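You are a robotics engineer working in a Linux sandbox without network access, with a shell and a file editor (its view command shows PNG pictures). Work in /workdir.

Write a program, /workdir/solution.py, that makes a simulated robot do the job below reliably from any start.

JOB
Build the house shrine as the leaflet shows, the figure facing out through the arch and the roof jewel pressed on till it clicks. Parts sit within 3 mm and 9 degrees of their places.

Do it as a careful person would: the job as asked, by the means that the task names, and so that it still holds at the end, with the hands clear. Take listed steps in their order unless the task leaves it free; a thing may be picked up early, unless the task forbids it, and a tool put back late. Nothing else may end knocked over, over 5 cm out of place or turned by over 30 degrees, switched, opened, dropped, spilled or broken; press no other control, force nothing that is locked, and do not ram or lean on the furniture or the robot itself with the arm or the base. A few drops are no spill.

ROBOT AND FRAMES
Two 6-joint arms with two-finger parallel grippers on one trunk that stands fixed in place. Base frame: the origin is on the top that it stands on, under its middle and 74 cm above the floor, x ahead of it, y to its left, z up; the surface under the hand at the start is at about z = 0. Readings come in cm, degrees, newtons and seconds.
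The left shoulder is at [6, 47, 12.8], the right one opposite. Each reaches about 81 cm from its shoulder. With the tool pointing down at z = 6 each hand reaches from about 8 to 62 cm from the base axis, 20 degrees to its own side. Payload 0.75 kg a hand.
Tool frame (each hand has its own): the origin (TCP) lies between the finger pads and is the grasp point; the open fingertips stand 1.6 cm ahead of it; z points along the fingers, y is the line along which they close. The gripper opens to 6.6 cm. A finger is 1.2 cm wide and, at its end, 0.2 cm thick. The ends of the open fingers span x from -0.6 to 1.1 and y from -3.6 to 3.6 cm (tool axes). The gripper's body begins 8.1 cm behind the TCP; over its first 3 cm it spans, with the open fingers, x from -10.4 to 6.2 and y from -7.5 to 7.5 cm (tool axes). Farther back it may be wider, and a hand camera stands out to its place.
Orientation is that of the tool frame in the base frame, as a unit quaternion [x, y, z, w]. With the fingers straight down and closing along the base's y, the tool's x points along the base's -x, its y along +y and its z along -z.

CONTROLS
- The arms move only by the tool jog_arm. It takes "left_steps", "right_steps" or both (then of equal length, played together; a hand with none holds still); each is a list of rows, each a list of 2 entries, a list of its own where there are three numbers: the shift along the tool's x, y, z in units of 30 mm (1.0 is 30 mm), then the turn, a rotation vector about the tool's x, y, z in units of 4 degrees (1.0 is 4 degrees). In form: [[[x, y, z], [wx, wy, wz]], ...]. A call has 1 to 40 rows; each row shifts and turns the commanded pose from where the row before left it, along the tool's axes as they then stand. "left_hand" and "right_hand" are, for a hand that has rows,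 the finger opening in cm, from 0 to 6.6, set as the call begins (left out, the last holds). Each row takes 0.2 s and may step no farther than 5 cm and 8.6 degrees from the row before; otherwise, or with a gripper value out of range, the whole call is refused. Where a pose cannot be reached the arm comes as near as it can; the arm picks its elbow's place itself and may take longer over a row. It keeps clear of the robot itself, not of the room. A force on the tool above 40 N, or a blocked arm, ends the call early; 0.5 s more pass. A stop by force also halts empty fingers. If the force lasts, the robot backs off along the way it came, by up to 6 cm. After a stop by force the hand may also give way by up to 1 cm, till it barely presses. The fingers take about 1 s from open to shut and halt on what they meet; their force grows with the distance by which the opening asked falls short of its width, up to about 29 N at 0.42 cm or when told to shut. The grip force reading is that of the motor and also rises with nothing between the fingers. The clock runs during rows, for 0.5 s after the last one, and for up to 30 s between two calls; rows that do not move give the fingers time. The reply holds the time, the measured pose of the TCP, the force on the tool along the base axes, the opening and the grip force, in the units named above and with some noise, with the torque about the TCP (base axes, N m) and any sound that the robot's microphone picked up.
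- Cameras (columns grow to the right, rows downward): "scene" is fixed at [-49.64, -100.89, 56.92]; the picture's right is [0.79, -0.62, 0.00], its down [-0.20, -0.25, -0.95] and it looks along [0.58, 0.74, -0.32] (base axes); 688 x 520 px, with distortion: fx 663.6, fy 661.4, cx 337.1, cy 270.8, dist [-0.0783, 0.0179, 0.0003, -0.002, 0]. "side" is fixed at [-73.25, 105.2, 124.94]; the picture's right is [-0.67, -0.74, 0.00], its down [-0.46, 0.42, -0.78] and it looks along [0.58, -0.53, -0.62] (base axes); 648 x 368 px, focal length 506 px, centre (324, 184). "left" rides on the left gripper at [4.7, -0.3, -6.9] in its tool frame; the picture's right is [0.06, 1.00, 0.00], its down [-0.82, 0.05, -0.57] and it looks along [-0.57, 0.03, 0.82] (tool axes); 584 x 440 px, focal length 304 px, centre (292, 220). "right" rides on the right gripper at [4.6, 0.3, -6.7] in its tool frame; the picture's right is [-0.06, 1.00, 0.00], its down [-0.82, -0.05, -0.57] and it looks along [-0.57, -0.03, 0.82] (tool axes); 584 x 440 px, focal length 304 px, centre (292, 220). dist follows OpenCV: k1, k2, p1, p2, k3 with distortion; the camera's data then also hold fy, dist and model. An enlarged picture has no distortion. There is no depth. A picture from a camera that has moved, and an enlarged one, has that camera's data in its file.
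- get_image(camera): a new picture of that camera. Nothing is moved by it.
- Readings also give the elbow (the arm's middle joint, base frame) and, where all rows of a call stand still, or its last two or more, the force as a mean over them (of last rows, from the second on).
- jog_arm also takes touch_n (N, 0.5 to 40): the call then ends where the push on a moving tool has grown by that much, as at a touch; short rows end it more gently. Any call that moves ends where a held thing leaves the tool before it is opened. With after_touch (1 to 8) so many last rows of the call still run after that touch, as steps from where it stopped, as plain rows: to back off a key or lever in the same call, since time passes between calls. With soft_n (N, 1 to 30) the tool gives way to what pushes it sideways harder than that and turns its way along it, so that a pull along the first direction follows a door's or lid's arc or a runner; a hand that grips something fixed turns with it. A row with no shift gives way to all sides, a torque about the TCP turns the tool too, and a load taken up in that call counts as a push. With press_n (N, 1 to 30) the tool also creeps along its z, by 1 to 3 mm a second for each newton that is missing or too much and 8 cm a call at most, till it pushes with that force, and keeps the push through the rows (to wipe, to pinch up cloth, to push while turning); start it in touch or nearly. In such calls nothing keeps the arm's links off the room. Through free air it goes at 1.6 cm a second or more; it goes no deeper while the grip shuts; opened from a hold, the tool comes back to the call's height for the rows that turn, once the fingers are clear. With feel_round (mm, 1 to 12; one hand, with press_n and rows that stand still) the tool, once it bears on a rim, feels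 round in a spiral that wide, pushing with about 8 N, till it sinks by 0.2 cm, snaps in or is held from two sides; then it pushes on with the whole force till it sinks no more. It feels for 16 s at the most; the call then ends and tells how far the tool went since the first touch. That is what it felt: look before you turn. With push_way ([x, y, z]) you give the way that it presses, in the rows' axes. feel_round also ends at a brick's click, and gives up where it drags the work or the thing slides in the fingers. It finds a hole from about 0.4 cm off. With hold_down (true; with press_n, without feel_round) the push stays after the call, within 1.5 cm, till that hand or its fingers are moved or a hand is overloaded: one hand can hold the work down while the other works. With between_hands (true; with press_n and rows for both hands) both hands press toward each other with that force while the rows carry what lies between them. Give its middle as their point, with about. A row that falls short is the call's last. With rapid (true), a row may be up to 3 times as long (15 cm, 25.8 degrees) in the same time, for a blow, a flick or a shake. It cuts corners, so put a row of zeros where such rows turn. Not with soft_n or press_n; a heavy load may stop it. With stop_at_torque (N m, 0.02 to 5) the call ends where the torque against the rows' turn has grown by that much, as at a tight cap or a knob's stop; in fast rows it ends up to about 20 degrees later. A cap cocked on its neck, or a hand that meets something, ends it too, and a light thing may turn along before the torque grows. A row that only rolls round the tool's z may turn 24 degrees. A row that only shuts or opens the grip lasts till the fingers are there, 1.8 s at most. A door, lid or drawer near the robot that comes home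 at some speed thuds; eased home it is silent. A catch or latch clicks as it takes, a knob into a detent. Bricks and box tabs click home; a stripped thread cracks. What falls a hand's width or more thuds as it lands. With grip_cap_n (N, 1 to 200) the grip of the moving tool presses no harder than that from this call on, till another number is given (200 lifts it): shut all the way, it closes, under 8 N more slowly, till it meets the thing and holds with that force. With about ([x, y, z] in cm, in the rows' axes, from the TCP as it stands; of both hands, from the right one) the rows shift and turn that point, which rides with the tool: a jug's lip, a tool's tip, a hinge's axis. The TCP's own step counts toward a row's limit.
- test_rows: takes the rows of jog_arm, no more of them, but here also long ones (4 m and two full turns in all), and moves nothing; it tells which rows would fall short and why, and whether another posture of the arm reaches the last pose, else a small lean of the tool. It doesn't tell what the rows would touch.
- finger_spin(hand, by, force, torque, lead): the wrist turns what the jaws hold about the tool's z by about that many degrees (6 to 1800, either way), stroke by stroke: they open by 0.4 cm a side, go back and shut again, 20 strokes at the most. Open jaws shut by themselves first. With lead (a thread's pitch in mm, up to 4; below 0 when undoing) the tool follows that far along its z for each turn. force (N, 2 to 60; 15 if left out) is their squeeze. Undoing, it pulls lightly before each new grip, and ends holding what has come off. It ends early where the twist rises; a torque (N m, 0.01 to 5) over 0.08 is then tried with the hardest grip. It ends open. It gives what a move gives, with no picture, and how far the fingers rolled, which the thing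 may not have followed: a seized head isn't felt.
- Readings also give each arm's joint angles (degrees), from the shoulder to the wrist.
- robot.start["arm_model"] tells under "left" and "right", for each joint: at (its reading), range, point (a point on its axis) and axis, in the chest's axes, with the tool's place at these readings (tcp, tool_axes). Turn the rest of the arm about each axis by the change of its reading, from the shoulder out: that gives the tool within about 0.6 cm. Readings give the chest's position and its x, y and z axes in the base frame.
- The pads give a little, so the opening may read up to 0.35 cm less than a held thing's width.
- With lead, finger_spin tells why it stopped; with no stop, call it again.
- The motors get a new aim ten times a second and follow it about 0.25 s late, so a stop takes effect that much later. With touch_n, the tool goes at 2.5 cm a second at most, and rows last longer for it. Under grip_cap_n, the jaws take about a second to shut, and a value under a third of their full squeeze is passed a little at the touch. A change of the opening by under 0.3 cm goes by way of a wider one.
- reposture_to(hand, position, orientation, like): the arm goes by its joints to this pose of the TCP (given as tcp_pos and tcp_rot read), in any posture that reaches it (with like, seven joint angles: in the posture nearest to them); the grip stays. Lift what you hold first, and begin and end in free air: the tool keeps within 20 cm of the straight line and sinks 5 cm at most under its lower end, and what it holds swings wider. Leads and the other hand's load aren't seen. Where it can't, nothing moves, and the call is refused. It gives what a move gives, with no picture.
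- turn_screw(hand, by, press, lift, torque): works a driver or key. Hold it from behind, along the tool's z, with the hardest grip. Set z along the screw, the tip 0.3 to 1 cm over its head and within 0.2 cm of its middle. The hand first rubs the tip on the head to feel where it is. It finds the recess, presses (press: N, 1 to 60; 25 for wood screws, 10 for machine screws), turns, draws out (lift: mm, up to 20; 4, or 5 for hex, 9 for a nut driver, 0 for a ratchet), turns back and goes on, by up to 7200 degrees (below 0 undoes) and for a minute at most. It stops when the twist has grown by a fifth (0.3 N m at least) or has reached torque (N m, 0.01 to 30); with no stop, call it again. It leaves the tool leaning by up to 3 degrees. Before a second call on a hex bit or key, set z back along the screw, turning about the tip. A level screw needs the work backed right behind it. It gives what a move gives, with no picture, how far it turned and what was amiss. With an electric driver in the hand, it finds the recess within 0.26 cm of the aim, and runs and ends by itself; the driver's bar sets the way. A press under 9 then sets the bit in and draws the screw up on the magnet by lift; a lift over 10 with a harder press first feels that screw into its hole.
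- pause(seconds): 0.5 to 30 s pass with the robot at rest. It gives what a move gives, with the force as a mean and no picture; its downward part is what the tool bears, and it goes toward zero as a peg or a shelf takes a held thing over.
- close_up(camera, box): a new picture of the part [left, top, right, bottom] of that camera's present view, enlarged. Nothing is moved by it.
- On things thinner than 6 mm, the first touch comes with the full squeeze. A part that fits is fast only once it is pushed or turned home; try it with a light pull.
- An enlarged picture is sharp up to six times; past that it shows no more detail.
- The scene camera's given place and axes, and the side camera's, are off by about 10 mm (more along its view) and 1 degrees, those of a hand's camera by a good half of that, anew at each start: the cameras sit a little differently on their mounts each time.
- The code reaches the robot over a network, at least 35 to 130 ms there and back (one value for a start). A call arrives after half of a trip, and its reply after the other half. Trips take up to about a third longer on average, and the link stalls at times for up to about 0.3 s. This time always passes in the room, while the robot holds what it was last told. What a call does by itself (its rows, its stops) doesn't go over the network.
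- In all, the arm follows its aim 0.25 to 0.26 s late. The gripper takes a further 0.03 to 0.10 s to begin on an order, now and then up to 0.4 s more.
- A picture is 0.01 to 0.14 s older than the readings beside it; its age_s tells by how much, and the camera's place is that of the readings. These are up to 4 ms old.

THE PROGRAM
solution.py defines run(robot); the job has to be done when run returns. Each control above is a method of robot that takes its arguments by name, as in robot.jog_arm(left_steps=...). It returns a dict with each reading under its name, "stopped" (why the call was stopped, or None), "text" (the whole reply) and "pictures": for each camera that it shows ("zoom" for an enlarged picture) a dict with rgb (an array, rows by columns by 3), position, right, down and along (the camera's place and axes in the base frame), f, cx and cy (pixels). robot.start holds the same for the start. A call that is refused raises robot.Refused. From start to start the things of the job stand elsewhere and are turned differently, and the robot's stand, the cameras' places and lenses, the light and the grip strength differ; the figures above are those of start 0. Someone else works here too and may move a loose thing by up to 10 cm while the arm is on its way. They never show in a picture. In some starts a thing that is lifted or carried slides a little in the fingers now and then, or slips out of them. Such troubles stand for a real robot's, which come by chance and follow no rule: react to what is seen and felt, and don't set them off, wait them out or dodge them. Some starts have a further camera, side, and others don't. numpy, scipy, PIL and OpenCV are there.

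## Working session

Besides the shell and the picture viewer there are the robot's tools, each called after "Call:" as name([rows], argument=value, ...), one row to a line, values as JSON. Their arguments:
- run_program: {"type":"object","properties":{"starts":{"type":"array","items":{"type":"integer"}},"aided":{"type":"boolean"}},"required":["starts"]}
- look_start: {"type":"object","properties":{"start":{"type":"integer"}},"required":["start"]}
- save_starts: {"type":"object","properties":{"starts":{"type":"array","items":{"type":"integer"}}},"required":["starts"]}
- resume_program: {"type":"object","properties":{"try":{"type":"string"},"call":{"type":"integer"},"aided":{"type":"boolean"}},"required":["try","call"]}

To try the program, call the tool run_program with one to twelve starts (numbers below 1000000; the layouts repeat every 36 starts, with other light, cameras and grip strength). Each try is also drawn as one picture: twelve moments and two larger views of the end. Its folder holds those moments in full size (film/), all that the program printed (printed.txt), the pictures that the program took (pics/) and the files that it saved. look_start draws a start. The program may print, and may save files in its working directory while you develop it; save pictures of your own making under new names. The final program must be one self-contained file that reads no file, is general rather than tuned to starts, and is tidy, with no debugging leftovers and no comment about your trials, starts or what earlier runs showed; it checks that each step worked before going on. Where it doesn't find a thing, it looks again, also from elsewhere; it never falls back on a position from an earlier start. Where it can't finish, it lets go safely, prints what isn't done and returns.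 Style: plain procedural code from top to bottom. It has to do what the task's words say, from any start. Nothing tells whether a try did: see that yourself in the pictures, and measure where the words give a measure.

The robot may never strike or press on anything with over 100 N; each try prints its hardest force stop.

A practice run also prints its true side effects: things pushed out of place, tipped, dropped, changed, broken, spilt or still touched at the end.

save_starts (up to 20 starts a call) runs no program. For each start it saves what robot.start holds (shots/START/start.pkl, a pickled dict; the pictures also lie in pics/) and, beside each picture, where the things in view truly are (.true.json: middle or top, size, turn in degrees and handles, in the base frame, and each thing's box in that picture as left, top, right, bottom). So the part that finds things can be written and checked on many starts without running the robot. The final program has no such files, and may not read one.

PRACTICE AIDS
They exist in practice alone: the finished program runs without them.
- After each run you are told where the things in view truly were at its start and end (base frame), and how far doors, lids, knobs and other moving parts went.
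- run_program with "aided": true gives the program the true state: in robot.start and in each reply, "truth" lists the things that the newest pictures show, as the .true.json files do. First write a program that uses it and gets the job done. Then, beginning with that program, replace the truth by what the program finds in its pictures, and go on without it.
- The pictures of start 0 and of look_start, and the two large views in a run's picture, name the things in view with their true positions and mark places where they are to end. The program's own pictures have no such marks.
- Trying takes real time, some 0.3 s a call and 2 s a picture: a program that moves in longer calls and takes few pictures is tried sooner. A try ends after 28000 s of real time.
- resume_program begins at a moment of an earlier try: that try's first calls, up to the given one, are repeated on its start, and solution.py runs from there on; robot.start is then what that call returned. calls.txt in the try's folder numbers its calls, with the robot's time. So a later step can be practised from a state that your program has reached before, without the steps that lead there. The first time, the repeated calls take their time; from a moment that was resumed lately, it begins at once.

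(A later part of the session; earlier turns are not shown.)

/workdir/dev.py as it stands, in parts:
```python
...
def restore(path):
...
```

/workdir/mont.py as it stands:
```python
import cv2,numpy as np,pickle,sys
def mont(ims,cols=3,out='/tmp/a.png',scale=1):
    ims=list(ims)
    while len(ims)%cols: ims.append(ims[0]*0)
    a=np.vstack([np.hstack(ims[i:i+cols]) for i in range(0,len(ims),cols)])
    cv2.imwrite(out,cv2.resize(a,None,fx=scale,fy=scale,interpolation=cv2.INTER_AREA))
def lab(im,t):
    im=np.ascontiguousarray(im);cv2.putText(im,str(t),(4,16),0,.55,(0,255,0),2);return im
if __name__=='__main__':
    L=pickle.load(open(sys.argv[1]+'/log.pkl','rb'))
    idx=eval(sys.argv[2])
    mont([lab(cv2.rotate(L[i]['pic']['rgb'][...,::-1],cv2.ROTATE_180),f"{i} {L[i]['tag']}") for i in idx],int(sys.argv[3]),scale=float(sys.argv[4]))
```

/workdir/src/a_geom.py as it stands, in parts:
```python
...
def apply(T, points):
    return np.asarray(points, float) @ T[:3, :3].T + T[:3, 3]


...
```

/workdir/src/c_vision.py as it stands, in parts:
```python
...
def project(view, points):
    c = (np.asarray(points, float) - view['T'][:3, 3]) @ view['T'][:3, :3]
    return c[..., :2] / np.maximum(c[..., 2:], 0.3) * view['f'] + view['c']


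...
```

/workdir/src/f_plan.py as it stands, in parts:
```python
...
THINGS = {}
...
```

```bash
cd /workdir; cat src/g_find.py src/h_learn.py src/i_grip.py; cat dev.py; cat exp/e10.py
```

```text
# ---------------------------------------------------------------- finding things

CELL = 0.5
GRID_X, GRID_Y, GRID_Z = np.arange(-12, 80, CELL), np.arange(-68, 76, CELL), np.arange(CELL / 2, 15, CELL)
GROUND = np.stack(np.meshgrid(GRID_X, GRID_Y, [0.5], indexing='ij'), -1)[:, :, 0]
LEANING = pose(R=rot('y', 29))
# The turns at which each kind is sought.
TURNS = dict(base=range(0, 180, 10), leaflet=range(-12, 13, 3), rack=range(0, 360, 6), holder=range(0, 180, 6),
             roof=range(0, 90, 10), ceiling=range(0, 90, 10))
# The turns that look much alike from afar, and are told apart from near.
SPINS = dict(base=(0, 180), rack=(0, 180), holder=(0, 180), figure=range(0, 360, 20), lotus=range(0, 90, 12))
SEEN = set()
LARGE = ['leaflet', 'rack', 'holder', 'roof', 'ceiling']
SMALL = ['figure', 'candlestick 1', 'candlestick 2', 'bowl', 'lotus', 'lid', 'jewel']


def known(but=()):
    return [(SHAPES[kind_of(name)], T) for name, T in THINGS.items() if name not in but]


def usable(view, scene=()):
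    """Where the picture shows neither the fingers nor the other arm nor the scene's things."""
    mask = np.ones(view['img'].shape[:2], np.float32)
    for model, T in view['hand'] + list(scene):
        for piece in model:
            points = apply(T, piece['points'])
            if np.max((points - view['T'][:3, 3]) @ view['T'][:3, 2]) > 3:
                hull = cv2.convexHull(np.clip(project(view, points), -2e4, 2e4).astype(np.int32))
                cv2.fillConvexPoly(mask, hull, 0)
                cv2.polylines(mask, [hull], True, 0, 7)
    balls = np.concatenate(arm_balls(other(view['arm']), view['partner'], hand_balls(WIDE)) + (FIXED_BALLS,))
    depth = (balls[:, :3] - view['T'][:3, 3]) @ view['T'][:3, 2]
    for ball, far in zip(balls, depth):
        if far > ball[3] + 3:
            cv2.circle(mask, [int(v) for v in project(view, ball[:3])], int(ball[3] * view['f'] / far) + 2, 0, -1)
    return mask


def volume(views, scene=(), heights=GRID_Z):
    """For each cell over the table the mean of the tints that the views show there, and how well the table is seen."""
    total = np.zeros((len(heights), len(GRID_X), len(GRID_Y), 4), np.float32)
    seen = np.zeros(total.shape[:3], np.float32)
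    for view in views:
        mask, R = usable(view, scene), view['T'][:3, :3]
        image = tints(view, 1.0) * mask[..., None]
        lens = np.array([[view['f'], 0, view['c'][0] - 0.5], [0, view['f'], view['c'][1] - 0.5], [0, 0, 1]]) @ R.T
        depth = np.float32((GROUND - view['T'][:3, 3]) @ R[:, 2])
        for k, z in enumerate(heights):
            warp = lens @ np.c_[(0, CELL, 0), (CELL, 0, 0), (GRID_X[0], GRID_Y[0], z) - view['T'][:3, 3]]
            far = depth + np.float32((z - 0.5) * R[2, 2])
            weight = (far > 5) * (45 / np.maximum(far, 45)) ** 3
            how = dict(dsize=depth.shape[::-1], flags=cv2.INTER_LINEAR | cv2.WARP_INVERSE_MAP)
            total[k] += cv2.warpPerspective(image, warp, **how) * weight[..., None]
            seen[k] += cv2.warpPerspective(mask, warp, **how) * weight
    return np.moveaxis(total / (seen[..., None] + 0.3), 3, 0).copy(), seen[0]


def whole(name):
    """The model of a thing together with all that stands in it."""
    return SHAPES[kind_of(name)] + joined((SHAPES[kind_of(part)], T) for part, T in STORED.get(name, {}).items())


def probes(name):
    """Points on a thing's surface and points beside it, each with a tint and a weight."""
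    if name == 'leaflet':
        inner = apply(LEANING, list(product([0], range(-20, 21, 4), (0.5, 1.5))) + list(product([0], (-20.3, 20.3), range(1, 12))))
        outer = np.r_[list(product((-1, -2), range(-20, 21, 4), [0])), apply(LEANING, list(product([0], (-22.3, 22.3), range(1, 12))))]
        return np.r_[inner, outer], np.full(88, 3), np.repeat((1, -1), 44) / 44
    model, found = whole(name), []
    corners = np.concatenate([piece['points'] for piece in model])
    centre, size = (corners.min(0) + corners.max(0)) / 2, norm(np.ptp(corners, axis=0))
    pixels = np.random.default_rng(0).uniform(-0.5, 0.5, (500, 2)) * size
    for azimuth in range(20, 360, 45):
        back = rot('z', azimuth) @ rot('y', -40)
        view = dict(T=pose(centre + back[:, 0] * 200, back @ rot('y', -90)), f=200.0, c=np.zeros(2))
        depth, owner, stuff, normal = cast(view, pixels, [(model, np.eye(4))])
        points = view['T'][:3, 3] + rays(view, pixels) * depth[:, None]
        found.append(np.c_[points, normal, KINDS[stuff]][owner == 0])
    found = np.concatenate(found)
    points, tint, weights = [], [], []
    for t in range(3):
        alike = found[(found[:, 6] == t) & (found[:, 2] < GRID_Z[-1])]
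        sides = alike[np.abs(alike[:, 5]) < 0.9]
        for part, depth, sign in ((alike, -0.2, 1), (sides, 1.1, -0.8)):
            part = part[::1 + len(part) // 70]
            points.append(part[:, :3] + depth * (part[:, 3:6] if sign > 0 else unit(part[:, 3:6] * (1, 1, 0))))
            tint += [t] * len(part)
            weights += [sign * np.sqrt(len(alike) / len(found)) / max(len(part), 1)] * len(part)
    return np.concatenate(points), tint, weights


def peaks(cells, name, allowed=True):
    """The likeliest upright place of a thing in a volume, with its score."""
    points, tint, weights = probes(name)
    pad = 48
    cells = np.pad(cells, ((0, 0), (0, 0), (pad, pad), (pad, pad)))
    best, best_yaw = np.full(GROUND.shape[:2], -1, np.float32), np.zeros(GROUND.shape[:2])
    for yaw in TURNS.get(name, [0]):
        at = np.round(points @ rot('z', yaw).T / CELL + (pad, pad, -0.5)).astype(int)
        score = np.zeros_like(best)
        for (i, j, k), t, weight in zip(np.clip(at, 0, (2 * pad, 2 * pad, len(GRID_Z) - 1)), tint, weights):
            score += np.float32(weight) * cells[t, k, i:i + len(GRID_X), j:j + len(GRID_Y)]
        best_yaw[score > best] = yaw
        best = np.maximum(best, score)
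    i, j = np.unravel_index(np.where(allowed, best, -1).argmax(), best.shape)
    return float(best[i, j]), flat(GRID_X[i], GRID_Y[j], 0, best_yaw[i, j])


def free_ground(but=()):
    """The cells of the table within reach that nothing known stands on."""
    cells, space = GROUND.reshape(-1, 3), obstacles('left', but, partner=False)
    near = np.min([np.linalg.norm(cells - SHOULDER[h], axis=1) for h in SIDE], axis=0)
    free = (box_distance(cells, space) > 1) & (near < 70) & (near > 16) & (np.hypot(cells[:, 0], cells[:, 1]) > 8)
    if 'leaflet' in THINGS:
        local = apply(inv(THINGS['leaflet']), cells)
        free &= ((local[:, 0] < 0) | (np.abs(local[:, 1]) > 21)) & (cells[:, 0] < ROOM['wall'])
    return (free & (cells[:, 0] > 2) & (np.abs(cells[:, 1]) < 56)).reshape(GROUND.shape[:2])


def put(name, T):
    """Note where a thing is, with all that stands in it."""
    THINGS[name] = T
    for part, inside in STORED.get(name, {}).items():
        THINGS[part] = T @ inside


def forget(name):
    for part in [name] + list(STORED.get(name, {})):
        THINGS.pop(part, None)


def bounds(name, T, margin=0.0):
    """The corners of a box round a thing and all that stands in it."""
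    points = np.concatenate([block_corners(kind_of(name))] + [
        apply(inside, block_corners(kind_of(part))) for part, inside in STORED.get(name, {}).items()])
    low, high = points.min(0) - (margin, margin, 0), np.minimum(points.max(0), 25 if name != 'leaflet' else (25, 25, 12)) + margin
    return apply(T, list(product(*zip(low, high))))


def watch(points, zoom=True, **wishes):
    """A picture of the points by whichever free hand gets a view of them, or None."""
    hands = sorted((h for h in SIDE if not ARM[h]['held']), key=lambda h: norm(np.mean(points, axis=0) - SHOULDER[h]))
    for h, make_way in product(hands, (False, True)):
        if make_way and not ARM[other(h)]['held']:
            park(other(h))
        if face(h, points, **wishes):
            return look(h, points if zoom else None)
    return None


def cover(views, times, interest):
    """Add views till the table has been seen so many times wherever it is of interest."""
    interest = interest * free_ground()
    for _ in range(8):
        need = interest * np.clip(1 - volume(views, known(), [1.0])[1] / times, 0, 1)
        need = need * cv2.GaussianBlur(need, (0, 0), 5 / CELL)
        if need.max() < 0.2:
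            break
        target = GROUND[np.unravel_index(need.argmax(), need.shape)]
        near = np.linalg.norm(GROUND - target, axis=2) < 12
        points = GROUND[near & (need > 0.2 * need.max())]
        eyes = [v['T'][:3, 3] for v in views[-3:]]
        view = watch(points[::1 + len(points) // 30], False, far=(30, 44), rise=(45, 85), unlike=eyes)
        views += [view] if view else []
        interest = np.where(near, interest * 0.8, interest)


def examine(name, T):
    """Look from near at what may be the thing. Gives the pictures, and its pose if it is."""
    kind, views, points = kind_of(name), [], bounds(name, T, 1.0)
    size = norm(np.ptp(points, axis=0))
    for rise in ((50, 75), (30, 55), (30, 70))[:3 if kind == 'figure' else 2]:
        view = watch(points, far=(18 + 0.5 * size, 30 + 0.6 * size), rise=rise, unlike=[v['T'][:3, 3] for v in views])
        views += [view] if view else []
    if not views:
        return views, None
    doubt = spread((0.6, 0.6, 0.1), (0.3, 0.3, 3))
    found = recognise(views, whole(name), T, doubt, SPINS.get(kind, [0]), known())
    print('  examined', name, np.round(found['T'][:3, 3], 2), round(yaw_of(found['T']), 1), len(views), 'share %.2f suits %.2f' % (found['share'], found['suits']))
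    return views, found['T'] if found['share'] > 0.55 and (found['suits'] > 0.3 or kind == 'leaflet') else None


def seek(names, views, near=None):
    """Find things on the table, round a place if one is given; their likeliest places are examined from near."""
    interest = np.ones(GROUND.shape[:2]) if near is None else np.exp(-(np.linalg.norm(GROUND - near, axis=2) / 20) ** 4)
    refused = []
    for attempt in range(6):
        missing = [name for name in names if name not in THINGS]
        if not missing:
            break
        ROOM['floor'] = min(max(bounds(name, np.eye(4))[:, 2].max() for name in missing + [n for n in SMALL if n not in SEEN]), 25)
        cover(views, 2 + attempt, interest if attempt < 3 else np.ones_like(interest))
        cells, _ = volume(views, known())
        for name in missing:
            allowed = free_ground() & (interest > 0.3 * (attempt < 3))
            for kind, place in refused:
                allowed &= (kind != kind_of(name)) | (np.linalg.norm(GROUND - place, axis=2) > 2)
            score, T = peaks(cells, name, allowed)
            print(name, 'peak %.2f' % score, T[:2, 3], LINK['reply']['time_s'], len(views))
            if score > 0.12:
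                closer, found = examine(name, T @ LEANING if name == 'leaflet' else T)
                views += closer
                if found is None:
                    refused.append((kind_of(name), T[:3, 3]))
                else:
                    put(name, found)
                    SEEN.add(name)
                    if name == 'leaflet':
                        ROOM['wall'] = found[0, 3] + 17
    ROOM['floor'] = 2.0
    missing = [name for name in names if name not in THINGS]
    if missing:
        raise Trouble('not found: ' + ', '.join(missing))


# ---------------------------------------------------------------- calibrating the arms on the base

def fit_mount(h, view):
    """Find how the camera sits on the gripper from where it sees the fingers."""
    arm = ARM[h]
    model = [solid(apply(inv(arm['mount']), piece['points']), 'black', False) for piece in fingers(arm['gap'], False)]
    views = [dict(v, T=np.eye(4), img=v['img'][:int(0.6 * len(v['img']))], layers={}, hand=[]) for v in view]
    found = body(model, np.eye(4), spread((0.4, 0.4, 0.8), 0.5))
    search(views, found)
    fit(views, [found])
    if found['share'] > 0.5:
        arm['mount'] = arm['mount'] @ inv(found['T'])


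def refreshed(view):
    """The view as the present calibration places it."""
    h = view['arm']
    tool = forward(h, view['read'] + ARM[h]['offset'])
    return dict(view, T=tool @ ARM[h]['mount'], hand=[(view['hand'][0][0], tool)], white=ARM[h]['white'])


def calibrate(views, mounts):
    """Adjust joint offsets, mounts and the base's place till all sightings of the base agree."""
    sigma = np.r_[np.tile(np.r_[1.5, 1.5, 1.5, 4, 4, 4, [0.08] * 3, [0.005] * 3, [0.12] * 3], 2), 50, 50, 5]
    for _ in range(6):
        x = np.concatenate([np.r_[ARM[h]['offset'], between(mounts[h], ARM[h]['mount']), SHOULDER[h] - NOMINAL[h]] for h in SIDE] + [np.zeros(3)])
        H, g = np.diag(sigma ** -2.0), -x / sigma ** 2
        for view in views:
            if 'sighting' in view:
                h = view['arm']
                tool, axes, points = chain(h, view['read'] + ARM[h]['offset'])
                eye = tool @ ARM[h]['mount']
                seen, R = eye @ view['sighting'], tool[:3, :3]
                J, first = np.zeros((6, 33)), 15 * (h == 'right')
                J[:, first:first + 6] = np.radians(np.vstack([np.cross(axes, seen[:3, 3] - points).T, axes.T]))
                J[:3, first + 6:first + 15] = np.c_[R, np.cross(R.T, seen[:3, 3] - eye[:3, 3]).T, np.eye(3)]
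                J[3:, first + 9:first + 12] = R
                J[[0, 1, 5], [30, 31, 32]] = -1
                miss, W = between(seen, THINGS['base']), np.linalg.inv(spread((0.06, 0.06, 0.08), (0.25, 0.25, 0.12)))
                W = W / (1 + np.sqrt(miss @ W @ miss) / 5)
                H, g = H + J.T @ W @ J, g + J.T @ W @ miss
        step = np.linalg.solve(H, g)
        for h, part in zip(SIDE, (step[:15], step[15:30])):
            ARM[h]['offset'] = ARM[h]['offset'] + part[:6]
            ARM[h]['command'] = ARM[h]['command'] + part[:6]
            ARM[h]['mount'] = nudge(ARM[h]['mount'], part[6:12])
            SHOULDER[h] += part[12:]
        THINGS['base'] = nudge(THINGS['base'], np.r_[step[30:32], 0, 0, 0, step[32]])
    take_in(LINK['reply'])


def sight_base(view, guesses, doubt):
    """Note in the view where it shows the base, as seen from the camera."""
    found = max((locate([view], SHAPES['base'], guess, doubt) for guess in guesses), key=lambda b: b['share'])
    T = found['T']
    shown = np.mean(np.all(np.abs(project(view, apply(T, block_corners('base'))) / view['img'].shape[1::-1] - 0.5) < 0.5, axis=1))
    if found['share'] > 0.72 and shown > 0.7:
        view['sighting'] = inv(view['T']) @ T
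        return T
    return None


def first_sight(view):
    """Search a single view for the base."""
    _, T = peaks(volume([view])[0], 'base')
    return sight_base(view, [T @ flat(0, 0, 0, yaw) for yaw in (0, 180)], spread(1.3, 4.0))


def around(x, y, z=0.0, size=8.0):
    return np.array([(x + i * size, y + j * size, z) for i, j in CORNERS])


def learn_arms():
    """Find the base, and calibrate both arms and cameras on it. Gives the views taken."""
    views, mounts = [], {h: ARM[h]['mount'] for h in SIDE}
    park('right')
    for h in SIDE:
        own, eyes = [], []
        for attempt in range(14):
            sighted = sum('sighting' in v for v in own)
            if sighted == 7:
                break
            points = apply(THINGS['base'], block_corners('base')) if 'base' in THINGS else around(28, 2, 0, 12)
            face(h, points, far=(30, 44), rise=(32, 80), unlike=eyes, skip=['base'])
            own.append(look(h))
            eyes.append(own[-1]['T'][:3, 3])
            ARM[h]['white'] = np.median([whiteness(v['img']) for v in own], axis=0).astype(np.float32)
            if attempt == 1:
                fit_mount(h, own)
                mounts[h] = ARM[h]['mount']
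            own[-1] = refreshed(own[-1])
            T = sight_base(own[-1], [THINGS['base']], spread(1.3, 2.5)) if sighted > 1 else first_sight(own[-1])
            if T is not None:
                THINGS.setdefault('base', flat(T[0, 3], T[1, 3], 0, yaw_of(T)))
                calibrate(views + own, mounts)
        if sum('sighting' in v for v in own) < 4:
            raise Trouble('the %s camera does not find the base' % h)
        views += own
        park(h)
    return [refreshed(v) for v in views]


# ---------------------------------------------------------------- fine moves and grips

PINCH = np.array([0.27, 0.0, 1.2])
SWING = np.array([0.8, 0.0, 1.2, 0.8, 1.0, 0.8])
ROUND = range(0, 360, 15)
QUARTERS = (0, 90, 180, 270)
# Height of the pinch, width there, opening beforehand, grip directions, turns that make no difference, lift.
GRIPS = dict(
    base=(2.85, 0.94, 2.6, QUARTERS, (0,), 0.0), halo=(8.8, 0.6, 2.2, (0, 180), (0, 180), 3.0),
    lotus=(1.3, 4.4, 6.2, range(0, 90, 15), QUARTERS, 2.5), figure=(4.3, 3.0, 5.0, QUARTERS, (0,), 2.5),
    post=(11.6, 1.8, 3.6, (0,), QUARTERS, 3.0), plain=(10.7, 0.5, 2.2, (0,), (0, 180), 3.5),
    lattice=(10.7, 0.5, 2.2, (0,), (0, 180), 3.5), arch=(10.7, 0.5, 2.2, (0,), (0, 180), 3.5),
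    bowl=(2.0, 4.0, 6.0, (0,), ROUND, 2.5), candlestick=(5.3, 0.85, 3.0, (0,), ROUND, 2.5), lid=(2.0, 0.9, 3.0, (0,), ROUND, 2.5),
    ceiling=(1.5, 3.0, 5.0, (0,), QUARTERS, 2.5), roof=(4.3, 3.2, 5.2, (0,), QUARTERS, 2.5), jewel=(1.3, 2.0, 4.0, (0,), ROUND, 2.5))


def grip_pose(kind, yaw, tilt):
    """The tool's pose in the frame of the part that it pinches."""
    R = aim(yaw, tilt)
    return pose((0, 0, GRIPS[kind][0]) - R @ PINCH, R)


def effort(h, T, lift, hand, space):
    """How awkward a tool pose and the way straight up from it are; infinite where they are not possible."""
    low, high = inverse(h, T), inverse(h, raised(T, lift))
    if min(slack(low), slack(high)) < 1 or max(abs(low[3]), abs(high[3])) > 110:
        return np.inf
    room = min(clearance(h, q, hand, space, 0.15) for q in (low, (low + high) / 2, high))
    if room < 0.15:
        return np.inf
    return (0.5 / min(room, 2.0) + (max(60 - high[2], 0) / 22) ** 2 + (max(35 - low[4], 0) / 15) ** 2 + (low[3] / 90) ** 2
            + (max(abs(low[5]) - 150, 0) / 20) ** 2)


def point_rates(h, q, point):
    """The shift (cm) of a point of the tool, and the tool's turn (degrees), for one degree of each joint."""
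    T, axes, points = chain(h, q)
    return np.vstack([np.radians(np.cross(axes, apply(T, point) - points).T), axes.T])


def correction(h, goal, point):
    """The joint step that brings a point of the tool to where the goal pose has it, sparing the stiff shoulder."""
    arm = ARM[h]
    miss = np.r_[apply(goal, point) - apply(arm['tool'], point), np.degrees(between(arm['tool'], goal)[3:])]
    weights = np.array([50, 50, 15, 0.7, 0.7, 2.0])
    J = point_rates(h, arm['q'], point) * weights[:, None]
    return np.linalg.solve(J.T @ J + np.diag([0.1, 30, 0.1, 0.3, 0.1, 0.1]), J.T @ (miss * weights)), miss


def descent(h, goal, bias, rise=2.5):
    """Commands that lift the tool and bring it down on the goal with each joint's slack taken up the same way."""
    low, high = inverse(h, goal), inverse(h, raised(goal, rise))
    preload = np.where(high >= low, 1, -1) * np.maximum(SWING - np.abs(high - low), 0)
    return [inverse(h, raised(goal, rise * up)) + preload * out + bias for up, out in ((0.4, 0.8), (1, 1), (0.6, 0.6), (0.24, 0), (0, 0))]


def settle(h, goal, point, tolerance, bias=None, tries=6):
    """Come down on a tool pose again and again till a point of the tool is within tolerance. Gives the command's bias."""
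    if bias is None:
        bias = BAND * (1, 0, 1, 1, 1, 1) * np.where(inverse(h, raised(goal, 2.5)) >= inverse(h, goal), -1, 1)
    for attempt in range(tries):
        if send(h, descent(h, goal, bias), 2):
            raise Trouble('the %s hand met something' % h)
        step, miss = correction(h, goal, point)
        if norm(miss[:2]) < tolerance * (1 + 0.15 * attempt) and abs(miss[2]) < 0.1 + 2 * tolerance:
            break
        bias = bias + step * (1.0 if attempt < 2 else 0.6)
    return bias


def slide(h, shift, step=0.4, rest=2, **options):
    """Shift the tool in a straight line from where it is, keeping the command's lead."""
    arm = ARM[h]
    lead, count = arm['command'] - arm['q'], 1 + int(norm(shift) / step)
    return send(h, [inverse(h, moved(arm['tool'], np.multiply(shift, (i + 1) / count))) + lead for i in range(count)], rest, **options)
import pickle,glob,os,json
def load(names):
    for n in names: exec(compile(open(f'/workdir/src/{n}.py').read(),n,'exec'),globals())
load([os.path.basename(f)[:-3] for f in sorted(glob.glob('/workdir/src/*.py'))])
from mont import mont,lab
np.set_printoptions(precision=2,suppress=True,linewidth=170)
def white(im):
    a=im[:200].reshape(-1,3).astype(np.float32);k=(a.max(1)-a.min(1)<.25*a.mean(1))&(a.mean(1)>60)&(a.mean(1)<200)
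    return np.median(a[k],0) if k.sum()>500 else np.float32([125,122,116])
def mkview(p,hand=(),w=None):
    R=np.c_[p['right'],p['down'],p['along']];U,_,V=np.linalg.svd(R)
    return dict(T=pose(p['position'],U@V),f=p['f'],c=np.array([p['cx'],p['cy']]),img=p['rgb'],layers={},hand=list(hand),white=white(p['rgb']) if w is None else w)
def draw(view,model,T,others=(),im=None,col=(0,255,0),k=1,spacing=4):
    if im is None: im=cv2.resize(view['img'][...,::-1],None,fx=k,fy=k,interpolation=cv2.INTER_CUBIC)
    m=outline(view,model,T,list(others)+view['hand'],spacing)
    for u in project(view,apply(T,m['points']))*k-.5:
        if 0<=u[0]<im.shape[1]-1 and 0<=u[1]<im.shape[0]-1: im[int(round(u[1])),int(round(u[0]))]=col
    return im
def fit_dims(build,P,free,views,poses,reaches=(8,5,3,2.5,2),prior=None,others=None,sig=.5):
    "joint fit of dimensions and one pose per view"
    P=dict(P);P0=dict(P);poses=list(poses);G=list(poses);prior=spread(2,8) if prior is None else prior
    nf=len(free)
    for reach in reaches:
        M=build(P);dM=[build({**P,k:P[k]+1e-3}) for k in free]
        n=nf+6*len(views);H=np.zeros((n,n));g=np.zeros(n);info=[]
        for i,k in enumerate(free): H[i,i]+=1/sig**2; g[i]+=(P0[k]-P[k])/sig**2
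        for v,view in enumerate(views):
            T=poses[v];m=outline(view,M,T,view['hand']+(others(v,T) if others else []),4);tg,w=match(view,m,T,reach)
            pts=apply(T,m['points']);miss=np.sum((tg-project(view,pts))*m['across'],1)
            Jp=pixel_rates(view,pts,m['across'],T[:3,3])
            J=np.zeros((len(miss),n));J[:,nf+6*v:nf+6*v+6]=Jp
            for i,Mi in enumerate(dM):
                p=np.array([Mi[s[0]]['points'][s[1]]*(1-t)+Mi[s[0]]['points'][s[2]]*t for s,t in zip(m['source'],m['t'])])
                J[:,i]=np.sum(((p-m['points'])/1e-3)@T[:3,:3].T*Jp[:,:3],1)
            ww=w/(1+(miss/(.4*reach))**2)**2/4
            H+=J.T@(J*ww[:,None]);g+=J.T@(ww*miss)
            s=slice(nf+6*v,nf+6*v+6);H[s,s]+=prior;g[s]+=prior@between(T,G[v])
            info.append(round(float(np.mean(w*(abs(miss)<1.5))),2))
        x=np.linalg.solve(H,g)
        for i,k in enumerate(free): P[k]+=x[i]
        poses=[nudge(T,x[nf+6*v:nf+6*v+6]) for v,T in enumerate(poses)]
    sd=np.sqrt(np.diag(np.linalg.inv(H)))
    print({k:f'{P[k]:.3f}({sd[i]:.3f})' for i,k in enumerate(free)},info)
    return P,poses
def pnp(view,obj,pix):
    K=np.array([[view['f'],0,view['c'][0]],[0,view['f'],view['c'][1]],[0,0,1]])
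    ok,r,t=cv2.solvePnP(np.array(obj,float),np.array(pix,float),K,None,flags=cv2.SOLVEPNP_SQPNP)
    return view['T']@pose(t.ravel(),from_vec(r.ravel()))
def search2d(view,model,T,radius=40,others=()):
    m=outline(view,model,T,list(others)+view['hand']);at=project(view,apply(T,m['points']))
    off,raw=edge_strength(view,m,at,radius*1.45);raw=raw/(raw+.05)
    g=np.arange(-radius,radius+1,2.);S=np.stack(np.meshgrid(g,g),-1).reshape(-1,2)
    k=np.clip(np.round((S@m['across'].T-off[0])/(off[1]-off[0])).astype(int),0,len(off)-1)
    s=S[raw[np.arange(len(at)),k].mean(1).argmax()]
    c=apply(T,m['points']).mean(0);r=from_vec(np.cross(unit(c-view['T'][:3,3]),unit(rays(view,project(view,c)+s))))
    e=view['T'][:3,3];return pose(e-r@e,r)@T
def fit_dims2(build,P,free,groups,poses,prior,reaches=(8,5,3,2.5,2),sig=.5,guess=None,others=None):
    "groups: list of lists of views sharing one pose; build(P,view)"
    P=dict(P);P0=dict(P);poses=list(poses);G=list(guess or poses);nf=len(free)
    for reach in reaches:
        n=nf+6*len(groups);H=np.zeros((n,n));g=np.zeros(n);info=[]
        for i,k in enumerate(free): H[i,i]+=1/sig**2; g[i]+=(P0[k]-P[k])/sig**2
        for v,grp in enumerate(groups):
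            T=poses[v];s=slice(nf+6*v,nf+6*v+6);H[s,s]+=prior;g[s]+=prior@between(T,G[v]);sh=[]
            for view in grp:
                M=build(P,view);dM=[build({**P,k:P[k]+1e-3},view) for k in free]
                m=outline(view,M,T,view['hand']+(others(view,T) if others else []),4)
                if len(m['t'])<3: continue
                tg,w=match(view,m,T,reach)
                pts=apply(T,m['points']);miss=np.sum((tg-project(view,pts))*m['across'],1)
                Jp=pixel_rates(view,pts,m['across'],T[:3,3])
                J=np.zeros((len(miss),n));J[:,s]=Jp
                for i,Mi in enumerate(dM):
                    p=np.array([Mi[s_[0]]['points'][s_[1]]*(1-t)+Mi[s_[0]]['points'][s_[2]]*t for s_,t in zip(m['source'],m['t'])])
                    J[:,i]=np.sum(((p-m['points'])/1e-3)@T[:3,:3].T*Jp[:,:3],1)
                ww=w/(1+(miss/(.4*reach))**2)**2/4
                H+=J.T@(J*ww[:,None]);g+=J.T@(ww*miss);sh.append(np.mean(w*(abs(miss)<1.5)))
            info.append(round(float(np.mean(sh)),2))
        x=np.linalg.solve(H,g)
        for i,k in enumerate(free): P[k]+=x[i]
        poses=[nudge(T,x[nf+6*v:nf+6*v+6]) for v,T in enumerate(poses)]
    sd=np.sqrt(np.diag(np.linalg.inv(H)))
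    print(' '.join(f'{k}={P[k]:.3f}({sd[i]:.3f})' for i,k in enumerate(free)),info)
    return P,poses
def readT(r,h): return pose(r[h+'_tcp_pos'],Rotation.from_quat(r[h+'_tcp_rot']).as_matrix())
DEG=np.array([1,1,1,57.296,57.296,57.296])
MOUNT0={h:pose((4.7,-0.28*s,-6.85),Rotation.from_euler('ZYZ',[176.55*s,35.1,-90],degrees=True).as_matrix()) for h,s in SIDE.items()}
def fit_mount(ls,h):
    "ls: log entries; returns camera pose in tool frame"
    T=None
    vs=[]
    for l in ls:
        v=mkview(l['pic']);v['T']=np.eye(4);v['img']=v['img'][:265];vs.append((v,l['r'][h+'_finger_gap']))
    F=[solid(apply(inv(MOUNT0[h]),p['points']),'black',False) for p in fingers(vs[0][1],False)]
    T,s,_=locate([v for v,g in vs],F,np.eye(4),spread((.4,.4,.8),.5))
    return MOUNT0[h]@inv(T),s
def restore(path):
    "load a log of e6 kind: sets ARM/SHOULDER/THINGS, returns log with usable views"
    L=pickle.load(open(path if path.endswith('.pkl') else path+'/log.pkl','rb'))
    for h in SIDE: ARM[h].update(L['ARM'][h]); SHOULDER[h][:]=L['SHOULDER'][h]
    THINGS.clear(); THINGS.update(L['THINGS'])
    for k in ('views','close'):
        for v in L.get(k) or []:
            v['layers']={}; v['hand']=[(fingers(v['gap']),forward(v['arm'],v['read']+ARM[v['arm']]['offset']))]
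    return L
_LOGS={}
def closeup(s,i,run='015'):
    "view i of a start, and the pose of its part"
    if (s,run) not in _LOGS: _LOGS[s,run]=restore(f'runs/{run}_start{s}')
    L=_LOGS[s,run];v=L['close'][i]
    for h in SIDE: ARM[h].update(L['ARM'][h]); SHOULDER[h][:]=L['SHOULDER'][h]
    if 'P' not in v:
        if v['held']:
            tool=forward(other(v['arm']),v['partner']);v['P']=tool@v['held'][1];v['hand']=v['hand']+[(fingers(v['pgap']),tool)]
        elif v['own']: v['P']=v['hand'][0][1]@v['own'][1]
        else: v['P']=L['THINGS'].get(v['name'],v['T0'])
    return v,v['P']
def rect(v,T,w,z0,z1,k=80,axis=None,off=0,step=.5):
    e=apply(inv(T),v['T'][:3,3]);n=unit(e*(1,1,0)) if axis is None else np.array(axis,float)*np.sign(np.dot(axis,e));u=np.cross((0,0,1),n)
    X,Z=np.meshgrid(np.arange(-w,w,1/k)+.5/k,np.arange(z1,z0,-1/k)-.5/k)
    im=sample(v['img'][...,::-1].copy(),project(v,apply(T,X[...,None]*u+Z[...,None]*np.array([0,0,1])+n*off)))
    im=np.uint8(255*(im/255.)**.75);g=im.copy()
    for x in np.arange(-np.floor(w),w,step): cv2.line(g,(int((x+w)*k),0),(int((x+w)*k),im.shape[0]),(0,255,0) if abs(x-round(x))<.01 else (255,200,0))
    for z in np.arange(np.ceil(z0),z1,step):
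        cv2.line(g,(0,int((z1-z)*k)),(im.shape[1],int((z1-z)*k)),(0,255,0) if abs(z-round(z))<.01 else (255,200,0))
    im=cv2.addWeighted(im,.65,g,.35,0)
    for z in np.arange(np.ceil(z0),z1): cv2.putText(im,'%d'%z,(2,int((z1-z)*k)-2),0,.45,(255,255,255))
    cv2.putText(im,'el%d'%np.degrees(np.arcsin(unit(e-(0,0,(z0+z1)/2))[2])),(im.shape[1]-60,14),0,.5,(0,0,255),2)
    return im
def row(ims,out='/tmp/a.png',width=1900):
    rows,cur=[],[]
    for im in ims:
        if cur and sum(i.shape[1]+4 for i in cur)+im.shape[1]>width: rows.append(cur);cur=[]
        cur.append(im)
    rows.append(cur);R=[]
    for r in rows:
        H=max(i.shape[0] for i in r);a=np.hstack([cv2.copyMakeBorder(i,0,H-i.shape[0]+4,0,4,0) for i in r]);R.append(cv2.copyMakeBorder(a,0,0,0,max(0,width+4-a.shape[1]),0)[:,:width+4])
    cv2.imwrite(out,np.vstack(R))
def shrink(v,P,scale=30):
    k=min(1,scale*norm(P[:3,3]-v['T'][:3,3])/v['f'])
    return dict(v,img=cv2.resize(v['img'],None,fx=k,fy=k,interpolation=cv2.INTER_AREA),f=v['f']*k,c=v['c']*k,layers={})


def slim(v):
    return {k: x for k, x in v.items() if k not in ('layers', 'hand')}


def run(robot):
    import pickle, time, traceback
    connect(robot)
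    views = learn_arms()
    print('learned', LINK['reply']['time_s'], len(views), time.process_time())
    try:
        seek(LARGE, views)
        seek(SMALL, views)
    except Exception:
        traceback.print_exc()
    pickle.dump(dict(views=[slim(v) for v in views], ARM=ARM, SHOULDER=SHOULDER, THINGS=THINGS, ROOM=ROOM), open('log.pkl', 'wb'))
    print(' ' * 1500)
    print('done', LINK['reply']['time_s'], len(views), len(THINGS), time.process_time())
```

View /workdir/start0/pics/000_scene.png

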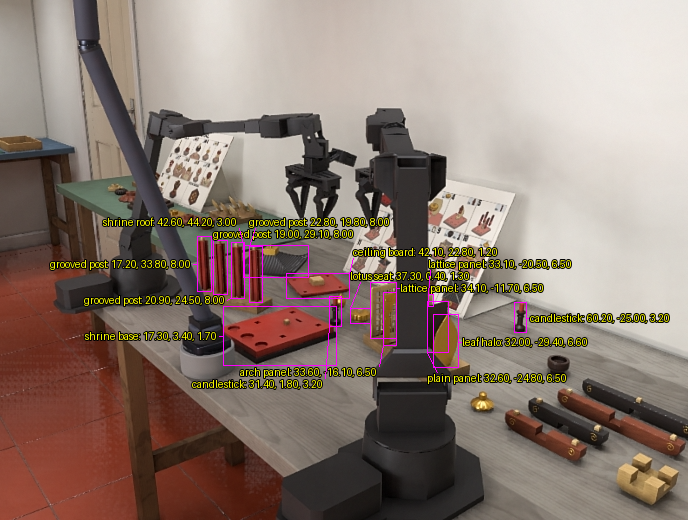

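```bash
cd /workdir; cat tools_truth.py; cat exp/e7.py; ls runs | tail -30; cat runs/018_start1/printed.txt | head -60
```

```text
import json,glob
def truth(s):
    T=[]
    for f in sorted(glob.glob(f'shots/{s}/pics/*.true.json')):
        for t in json.load(open(f))['things']:
            if not any(u['name']==t['name'] and u['centre']==t['centre'] for u in T): T.append(t)
    return T


def slim(v):
    return {k: (x if k not in ('layers', 'hand') else None) for k, x in v.items()} | dict(gap=v.get('gap', ARM[v['arm']]['gap']))


NAMES = {'shrine base': 'base', 'lotus seat': 'lotus', 'robed figure': 'figure', 'leaf halo': 'halo', 'lattice panel': 'lattice', 'arch panel': 'arch',
         'plain panel': 'plain', 'grooved post': 'post', 'ceiling board': 'ceiling', 'shrine roof': 'roof', 'candlestick': 'candlestick'}
EXTRA = {3: dict(bowl=(16.5, -6.5), jewel=(30, -13), lid=(32, -31), leaflet=(55, 2.4, 0)),
         13: dict(bowl=(10, -26), jewel=(44.5, -16), lid=(24, -40), leaflet=(55, 6.4, 1)),
         15: dict(bowl=(19.7, -26), jewel=(44, 6.5), lid=(46.5, -16), leaflet=(48.3, 10.3, -1)),
         35: dict(bowl=(51.5, -28.5), jewel=(12.5, -14), lid=(24, -28), leaflet=(55.3, 2.8, -2))}
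TODO = {3: ['jewel', 'lid', 'bowl', 'halo', 'arch'], 13: ['lotus', 'roof', 'candlestick 2', 'post', 'lattice'],
        15: ['bowl', 'candlestick', 'ceiling', 'halo', 'plain'], 35: ['figure', 'lotus', 'lid', 'jewel', 'post 3']}


def fill_things(s):
    import json, glob
    seen = []
    for f in sorted(glob.glob(f'/workdir/shots/{s % 36}/pics/*.true.json')):
        for t in json.load(open(f))['things']:
            if t['name'] in NAMES and not any(u['name'] == t['name'] and u['centre'] == t['centre'] for u in seen):
                seen.append(t)
    P = lambda t: flat(t['centre'][0], t['centre'][1], t['centre'][2] - t['size'][2] / 2, t['yaw'])
    b = [P(t) for t in seen if t['name'] == 'shrine base'][0]
    D = THINGS['base'] @ inv(flat(b[0, 3], b[1, 3], 0, yaw_of(b)))
    for t in seen:
        k = NAMES[t['name']]
        if k != 'base':
            n = sum(kind_of(x) == k for x in THINGS)
            THINGS[k + (' %d' % (n + 1) if n else '')] = D @ P(t)
    for k, ks, dy in (('rack', ('halo', 'plain', 'arch', 'lattice'), 0), ('holder', ('post',), 90)):
        Ts = [T for n, T in THINGS.items() if kind_of(n) in ks]
        THINGS[k] = flat(*np.mean([T[:2, 3] for T in Ts], 0), 0, yaw_of(Ts[0]) + dy)
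    for k, p in EXTRA[s].items():
        THINGS[k] = flat(p[0], p[1], 0, p[2]) @ pose(R=rot('y', 29)) if k == 'leaflet' else flat(*p)
    ROOM.update(floor=0.0, wall=THINGS['leaflet'][0, 3] + 17)


def best_grip(name):
    kind, found = kind_of(name), []
    for h in SIDE:
        space, hand = obstacles(h, [name] + (['rack', 'holder'] if GRIPS[kind][5] > 2.6 else []), partner=False), hand_balls(GRIPS[kind][2])
        for yaw in GRIPS[kind][3]:
            for s in GRIPS[kind][4]:
                for tilt in (0, 15, 30, 40):
                    T = THINGS[name] @ flat(0, 0, 0, s) @ grip_pose(kind, yaw, tilt)
                    found.append((effort(h, T, 6, hand, space) + tilt / 40, len(found), h, T, tilt))
    return min(found)


def run(robot):
    import pickle, time, traceback, os, re
    s = int(re.search(r'start(\d+)', os.getcwd()).group(1))
    connect(robot)
    views, close = learn_arms(), []
    fill_things(s)

    def snap(h, points, tag, name):
        v = look(h, points)
        v.update(tag=tag, name=name, T0=THINGS.get(name), held=ARM[other(h)]['held'], own=ARM[h]['held'], pgap=ARM[other(h)]['gap'])
        close.append(slim(v))
        return v

    def save():
        pickle.dump(dict(views=[slim(v) for v in views], close=close, ARM=ARM, SHOULDER=SHOULDER, THINGS=THINGS), open('log.pkl', 'wb'))

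    for name in TODO[s]:
        kind = kind_of(name)
        try:
            cost, _, h, T, tilt = best_grip(name)
            print(name, h, round(cost, 2), tilt, LINK['reply']['time_s'])
            park(other(h))
            set_gap(h, WIDE, 1)
            points = apply(THINGS[name], block_corners(kind) * (1.15, 1.15, 1.05))
            size = norm(np.ptp(points, axis=0))
            eyes, vs = [], []
            for rise in ((60, 88), (35, 55), (30, 50), (5, 28), (5, 28)):
                try:
                    face(h, points, far=(10 + 0.6 * size, 16 + size), rise=rise, skip=[name, 'rack', 'holder'], unlike=eyes)
                except Trouble as e:
                    print(e)
                    continue
                vs.append(snap(h, points, 'free', name))
                eyes.append(vs[-1]['T'][:3, 3])
            if kind in ('bowl', 'lid', 'jewel', 'candlestick', 'lotus'):
                F, share, _ = locate(vs[:3], SHAPES[kind], THINGS[name], spread((.6, .6, .05), .1))
                print('  refit', np.round(F[:3, 3] - THINGS[name][:3, 3], 2), round(share, 2))
                THINGS[name] = moved(THINGS[name], (F[:3, 3] - THINGS[name][:3, 3]) * (1, 1, 0))
                cost, _, h, T, tilt = best_grip(name)
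            if np.isinf(cost):
                continue
            height, width, opening, _, _, lift = GRIPS[kind]
            set_gap(h, opening, 3)
            over = raised(T, BLOCKS[kind][-1][3] - height + 2.5)
            go(h, inverse(h, over))
            snap(h, points, 'hover', name)
            bias = settle(h, raised(T, 0.8), PINCH, 0.06)
            slide(h, (0, 0, T[2, 3] - ARM[h]['tool'][2, 3]))
            print('  at grip', np.round(between(ARM[h]['tool'], T) * (1, 1, 1, 57, 57, 57), 2))
            set_gap(h, 0, 5)
            r = LINK['reply']
            print('  gap', r[h + '_finger_gap'], r[h + '_gripper_force'], 'moved', np.round(between(ARM[h]['tool'], T) * (1, 1, 1, 57, 57, 57), 2))
            T = ARM[h]['tool']
            was = THINGS.pop(name)
            ARM[h]['held'] = (name, inv(T) @ was)
            snap(h, points, 'gripped', name)
            follow(h, [straight(h, T, raised(T, lift + 1))], 2, 0.4)
            snap(h, apply(ARM[h]['tool'] @ ARM[h]['held'][1], block_corners(kind) * 1.15), 'lifted', name)
            print('  lifted gap', LINK['reply'][h + '_finger_gap'], LINK['reply']['text'][-150:] if 'hear' in LINK['reply']['text'] else '')
            g = other(h)
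            show = pose((30, 3 * SIDE[h] + SIDE[h] * height, 26), aim(-80 * SIDE[h], 65))
            go(h, inverse(h, show))
            P = ARM[h]['tool'] @ ARM[h]['held'][1]
            pts = apply(P, block_corners(kind) * (1.3, 1.3, 1.1))
            snap(h, pts, 'shown', name)
            low = pts if height < 6 else apply(P, block_corners(kind) * (1.3, 1.3, 0.25))
            hand, space, eyes = hand_balls(ARM[g]['gap']), obstacles(g), []
            for lo, hi in ((50, 88), (20, 50), (-5, 20), (-5, 20)):
                found = []
                for _ in range(6000):
                    back = P[:3, :3] @ turn_z(DICE.uniform(-np.pi, np.pi)) @ turn_y(np.radians(DICE.uniform(lo, hi)))
                    R = back @ turn_y(-np.pi / 2) @ turn_z(DICE.uniform(-np.pi, np.pi)) @ turn_z(np.pi / 2) @ turn_y(DICE.uniform(0.1, 0.4)) @ turn_z(-np.pi / 2)
                    eye = low.mean(0) + back[:, 0] * DICE.uniform(13 + 0.5 * size, 20 + 0.6 * size)
                    q = inverse(g, pose(eye, R) @ inv(ARM[g]['mount']))
                    if slack(q) > 2 and abs(q[3]) < 110 and clearance(g, q, hand, space) > 2.5:
                        found.append((np.abs(q - ARM[g]['q']).max() / 100 + 2 * max([0] + [(unit(eye - P[:3, 3]) @ unit(e - P[:3, 3])) ** 2 for e in eyes]), len(found), q))
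                        if len(found) > 25:
                            break
                for _, _, q in sorted(found)[:3]:
                    legs = route(g, q)
                    if legs:
                        follow(g, legs, 3)
                        eyes.append(snap(g, low, 'under', name)['T'][:3, 3])
                        if lo < 0:
                            snap(g, None, 'wide', name)
                        break
            park(g)
            go(h, inverse(h, raised(T, lift + 1.5)))
            snap(h, apply(ARM[h]['tool'] @ ARM[h]['held'][1], block_corners(kind) * 1.15), 'back', name)
            drop = 0.6 if lift < 2.6 else lift - 1.2
            settle(h, raised(T, drop), ARM[h]['held'][1][:3, 3], 0.04)
            slide(h, (0, 0, T[2, 3] - ARM[h]['tool'][2, 3] - 0.05))
            print('  put back', np.round(between(ARM[h]['tool'], T) * (1, 1, 1, 57, 57, 57), 2), LINK['reply'][h + '_ft_force'])
            set_gap(h, opening, 4)
            ARM[h]['held'] = None
            THINGS[name] = was
            follow(h, [straight(h, ARM[h]['tool'], raised(over, 1))], 2, 0.4)
            snap(h, points, 'left', name)
        except Exception:
            traceback.print_exc()
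            if any(a['held'] for a in ARM.values()):
                break
        save()
    save()
013_start0
013_start108
013_start144
013_start180
013_start36
013_start72
014_start13
014_start15
014_start3
014_start35
015_start13
015_start15
015_start3
015_start35
016_start0
016_start108
016_start144
016_start180
016_start36
016_start72
017_start0
017_start108
017_start144
017_start180
017_start36
017_start72
018_start1
018_start2
018_start4
018_start6
learned 78.1 14 17.490409908
leaflet peak 0.63 [54.5 -2.5] 116.9 20
  examined leaflet [ 5.424e+01 -2.150e+00 -2.000e-02] 3.0 2 share 0.95 suits 0.00
rack peak 0.36 [ 44. -34.] 130.9 22
  examined rack [ 43.85 -34.01  -0.12] 0.2 2 share 0.68 suits 0.56
holder peak 0.62 [23.5 29. ] 140.2 24
  examined holder [ 2.368e+01  2.888e+01 -2.000e-02] -108.4 2 share 0.91 suits 0.69
roof peak 0.29 [50. 39.] 153.9 26
  examined roof [5.017e+01 3.916e+01 2.000e-02] 59.9 2 share 0.76 suits 0.43
ceiling peak 1.05 [44.5 15.5] 169.3 28
  examined ceiling [ 4.431e+01  1.577e+01 -4.000e-02] -5.7 2 share 0.97 suits 0.78
figure peak 0.49 [ 35.5 -32.5] 188.1 31
  examined figure [ 35.45 -32.3   -0.15] 45.1 3 share 0.80 suits 0.39
candlestick 1 peak 0.73 [ 32.5 -24. ] 206.9 34
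  examined candlestick 1 [ 32.3  -23.88  -0.05] -0.0 2 share 0.98 suits 0.65
candlestick 2 peak 0.72 [ 43. -15.] 233.8 36
  examined candlestick 2 [ 43.39 -15.29  -0.08] 0.0 2 share 0.94 suits 0.63
bowl peak 0.62 [ 15. -31.] 243.6 38
  examined bowl [ 14.77 -30.26  -0.  ] 0.0 2 share 0.62 suits 0.36
lotus peak 0.74 [42. -4.] 253.8 40
  examined lotus [41.97 -4.14 -0.11] -1.4 2 share 0.91 suits 0.53
lid peak 0.77 [ 31.5 -18.5] 265.7 42
  examined lid [ 31.5  -18.5   -0.06] 0.0 2 share 0.89 suits 0.84
jewel peak 0.70 [ 27. -43.] 280.3 44
  examined jewel [ 27.18 -42.88  -0.06] 0.0 2 share 0.95 suits 0.63
                                                                                                                                                                                                                                                                                                                                                                                                                                                                                                                                                                                                                                                                                                                                                                                                                                                                                                                                                                                                                                                                                                                                                                                                                                                                                                                                                                                                                                                                                                                                                            
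done 291.7 46 22 93.999286997
```

```bash
cd /workdir; cat > t.py <<'E'
from dev import *
L=restore('runs/018_start1')
for i,v in enumerate(L['views']):
    c=project(v,apply(THINGS['leaflet'],[(0,0,15)]))[0]
    d=(apply(THINGS['leaflet'],[(0,0,15)])[0]-v['T'][:3,3])@v['T'][:3,2]
    if d>0 and 100<c[0]<480 and 100<c[1]<340: print(i,c,d,v['f'])
E
python t.py; ls /tmp/*.png; ls pics; cat shots/0/pics/000_scene.true.json | head -c 2500
```

```text
20 [374.45 225.46] 51.11014469970008 534.6
21 [312.48 121.97] 51.00427484304377 566.6
/tmp/a.png
/tmp/a1.png
/tmp/a13.png
/tmp/a35.png
/tmp/b.png
{"time_s": 0.0, "things": [{"name": "shrine base", "centre": [17.3, 3.4, 1.7], "size": [15.0, 19.6, 3.3], "yaw": -88.0, "tilt": 0, "foot_top_z": [0.0, 3.3], "box": [223, 306, 336, 365]}, {"name": "lotus seat", "centre": [37.3, 0.4, 1.3], "size": [4.4, 4.4, 2.6], "yaw": -165.0, "tilt": 0, "foot_top_z": [0.0, 2.6], "box": [350, 308, 370, 323]}, {"name": "robed figure", "centre": [47.5, -1.9, 3.7], "size": [3.2, 2.6, 7.4], "yaw": -47.0, "tilt": 0, "foot_top_z": [0.0, 7.4]}, {"name": "leaf halo", "centre": [32.0, -29.4, 6.6], "size": [5.5, 0.7, 11.2], "yaw": -7.0, "tilt": 0, "foot_top_z": [1.0, 12.2], "box": [433, 314, 458, 367]}, {"name": "lattice panel", "centre": [34.1, -11.7, 6.5], "size": [7.9, 0.5, 11.8], "yaw": -7.0, "tilt": 1, "foot_top_z": [0.6, 12.4], "box": [370, 282, 396, 338]}, {"name": "arch panel", "centre": [33.6, -16.1, 6.5], "size": [7.9, 0.5, 11.8], "yaw": -7.0, "tilt": 2, "foot_top_z": [0.6, 12.4], "box": [383, 292, 396, 345]}, {"name": "lattice panel", "centre": [33.1, -20.5, 6.5], "size": [7.9, 0.5, 11.8], "yaw": -7.0, "tilt": 1, "foot_top_z": [0.6, 12.4], "box": [428, 294, 433, 306]}, {"name": "plain panel", "centre": [32.6, -24.8, 6.5], "size": [7.9, 0.5, 11.8], "yaw":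 -7.0, "tilt": 1, "foot_top_z": [0.6, 12.4], "box": [427, 301, 448, 352]}, {"name": "grooved post", "centre": [17.2, 33.8, 8.0], "size": [1.8, 1.8, 14.0], "yaw": -68.0, "tilt": 0, "foot_top_z": [1.0, 15.0], "box": [197, 236, 211, 291]}, {"name": "grooved post", "centre": [19.0, 29.1, 8.0], "size": [1.8, 1.8, 14.0], "yaw": -68.0, "tilt": 0, "foot_top_z": [1.0, 15.0], "box": [213, 240, 227, 294]}, {"name": "grooved post", "centre": [20.9, 24.5, 8.0], "size": [1.8, 1.8, 14.0], "yaw": -68.0, "tilt": 0, "foot_top_z": [1.0, 15.0], "box": [231, 242, 244, 298]}, {"name": "grooved post", "centre": [22.8, 19.8, 8.0], "size": [1.8, 1.8, 14.0], "yaw": -68.0, "tilt": 0, "foot_top_z": [1.0, 15.0], "box": [249, 246, 262, 302]}, {"name": "ceiling board", "centre": [42.1, 22.8, 1.2], "size": [12.4, 12.4, 2.4], "yaw": -107.0, "tilt": 0, "foot_top_z": [0.0, 2.4], "box": [286, 273, 349, 298]}, {"name": "shrine roof", "centre": [42.6, 44.2, 3.0], "size": [16.4, 16.4, 6.0], "yaw": -51.0, "tilt": 0, "foot_top_z": [0.0, 6.0], "box": [243, 245, 308, 277]}, {"name": "candlestick", "centre": [31.4, 1.8, 3.2], "size": [2.4, 2.4, 6.4], "yaw": -53.0, "tilt": 0, "foot_top_z": [0.0, 6.4], "box": [329, 296, 341, 326]}, {"name": "candlestick", "centre": [60.2, -25.0, 3.2], "size": [2.4, 2.4, 6.4], "yaw": 1
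```

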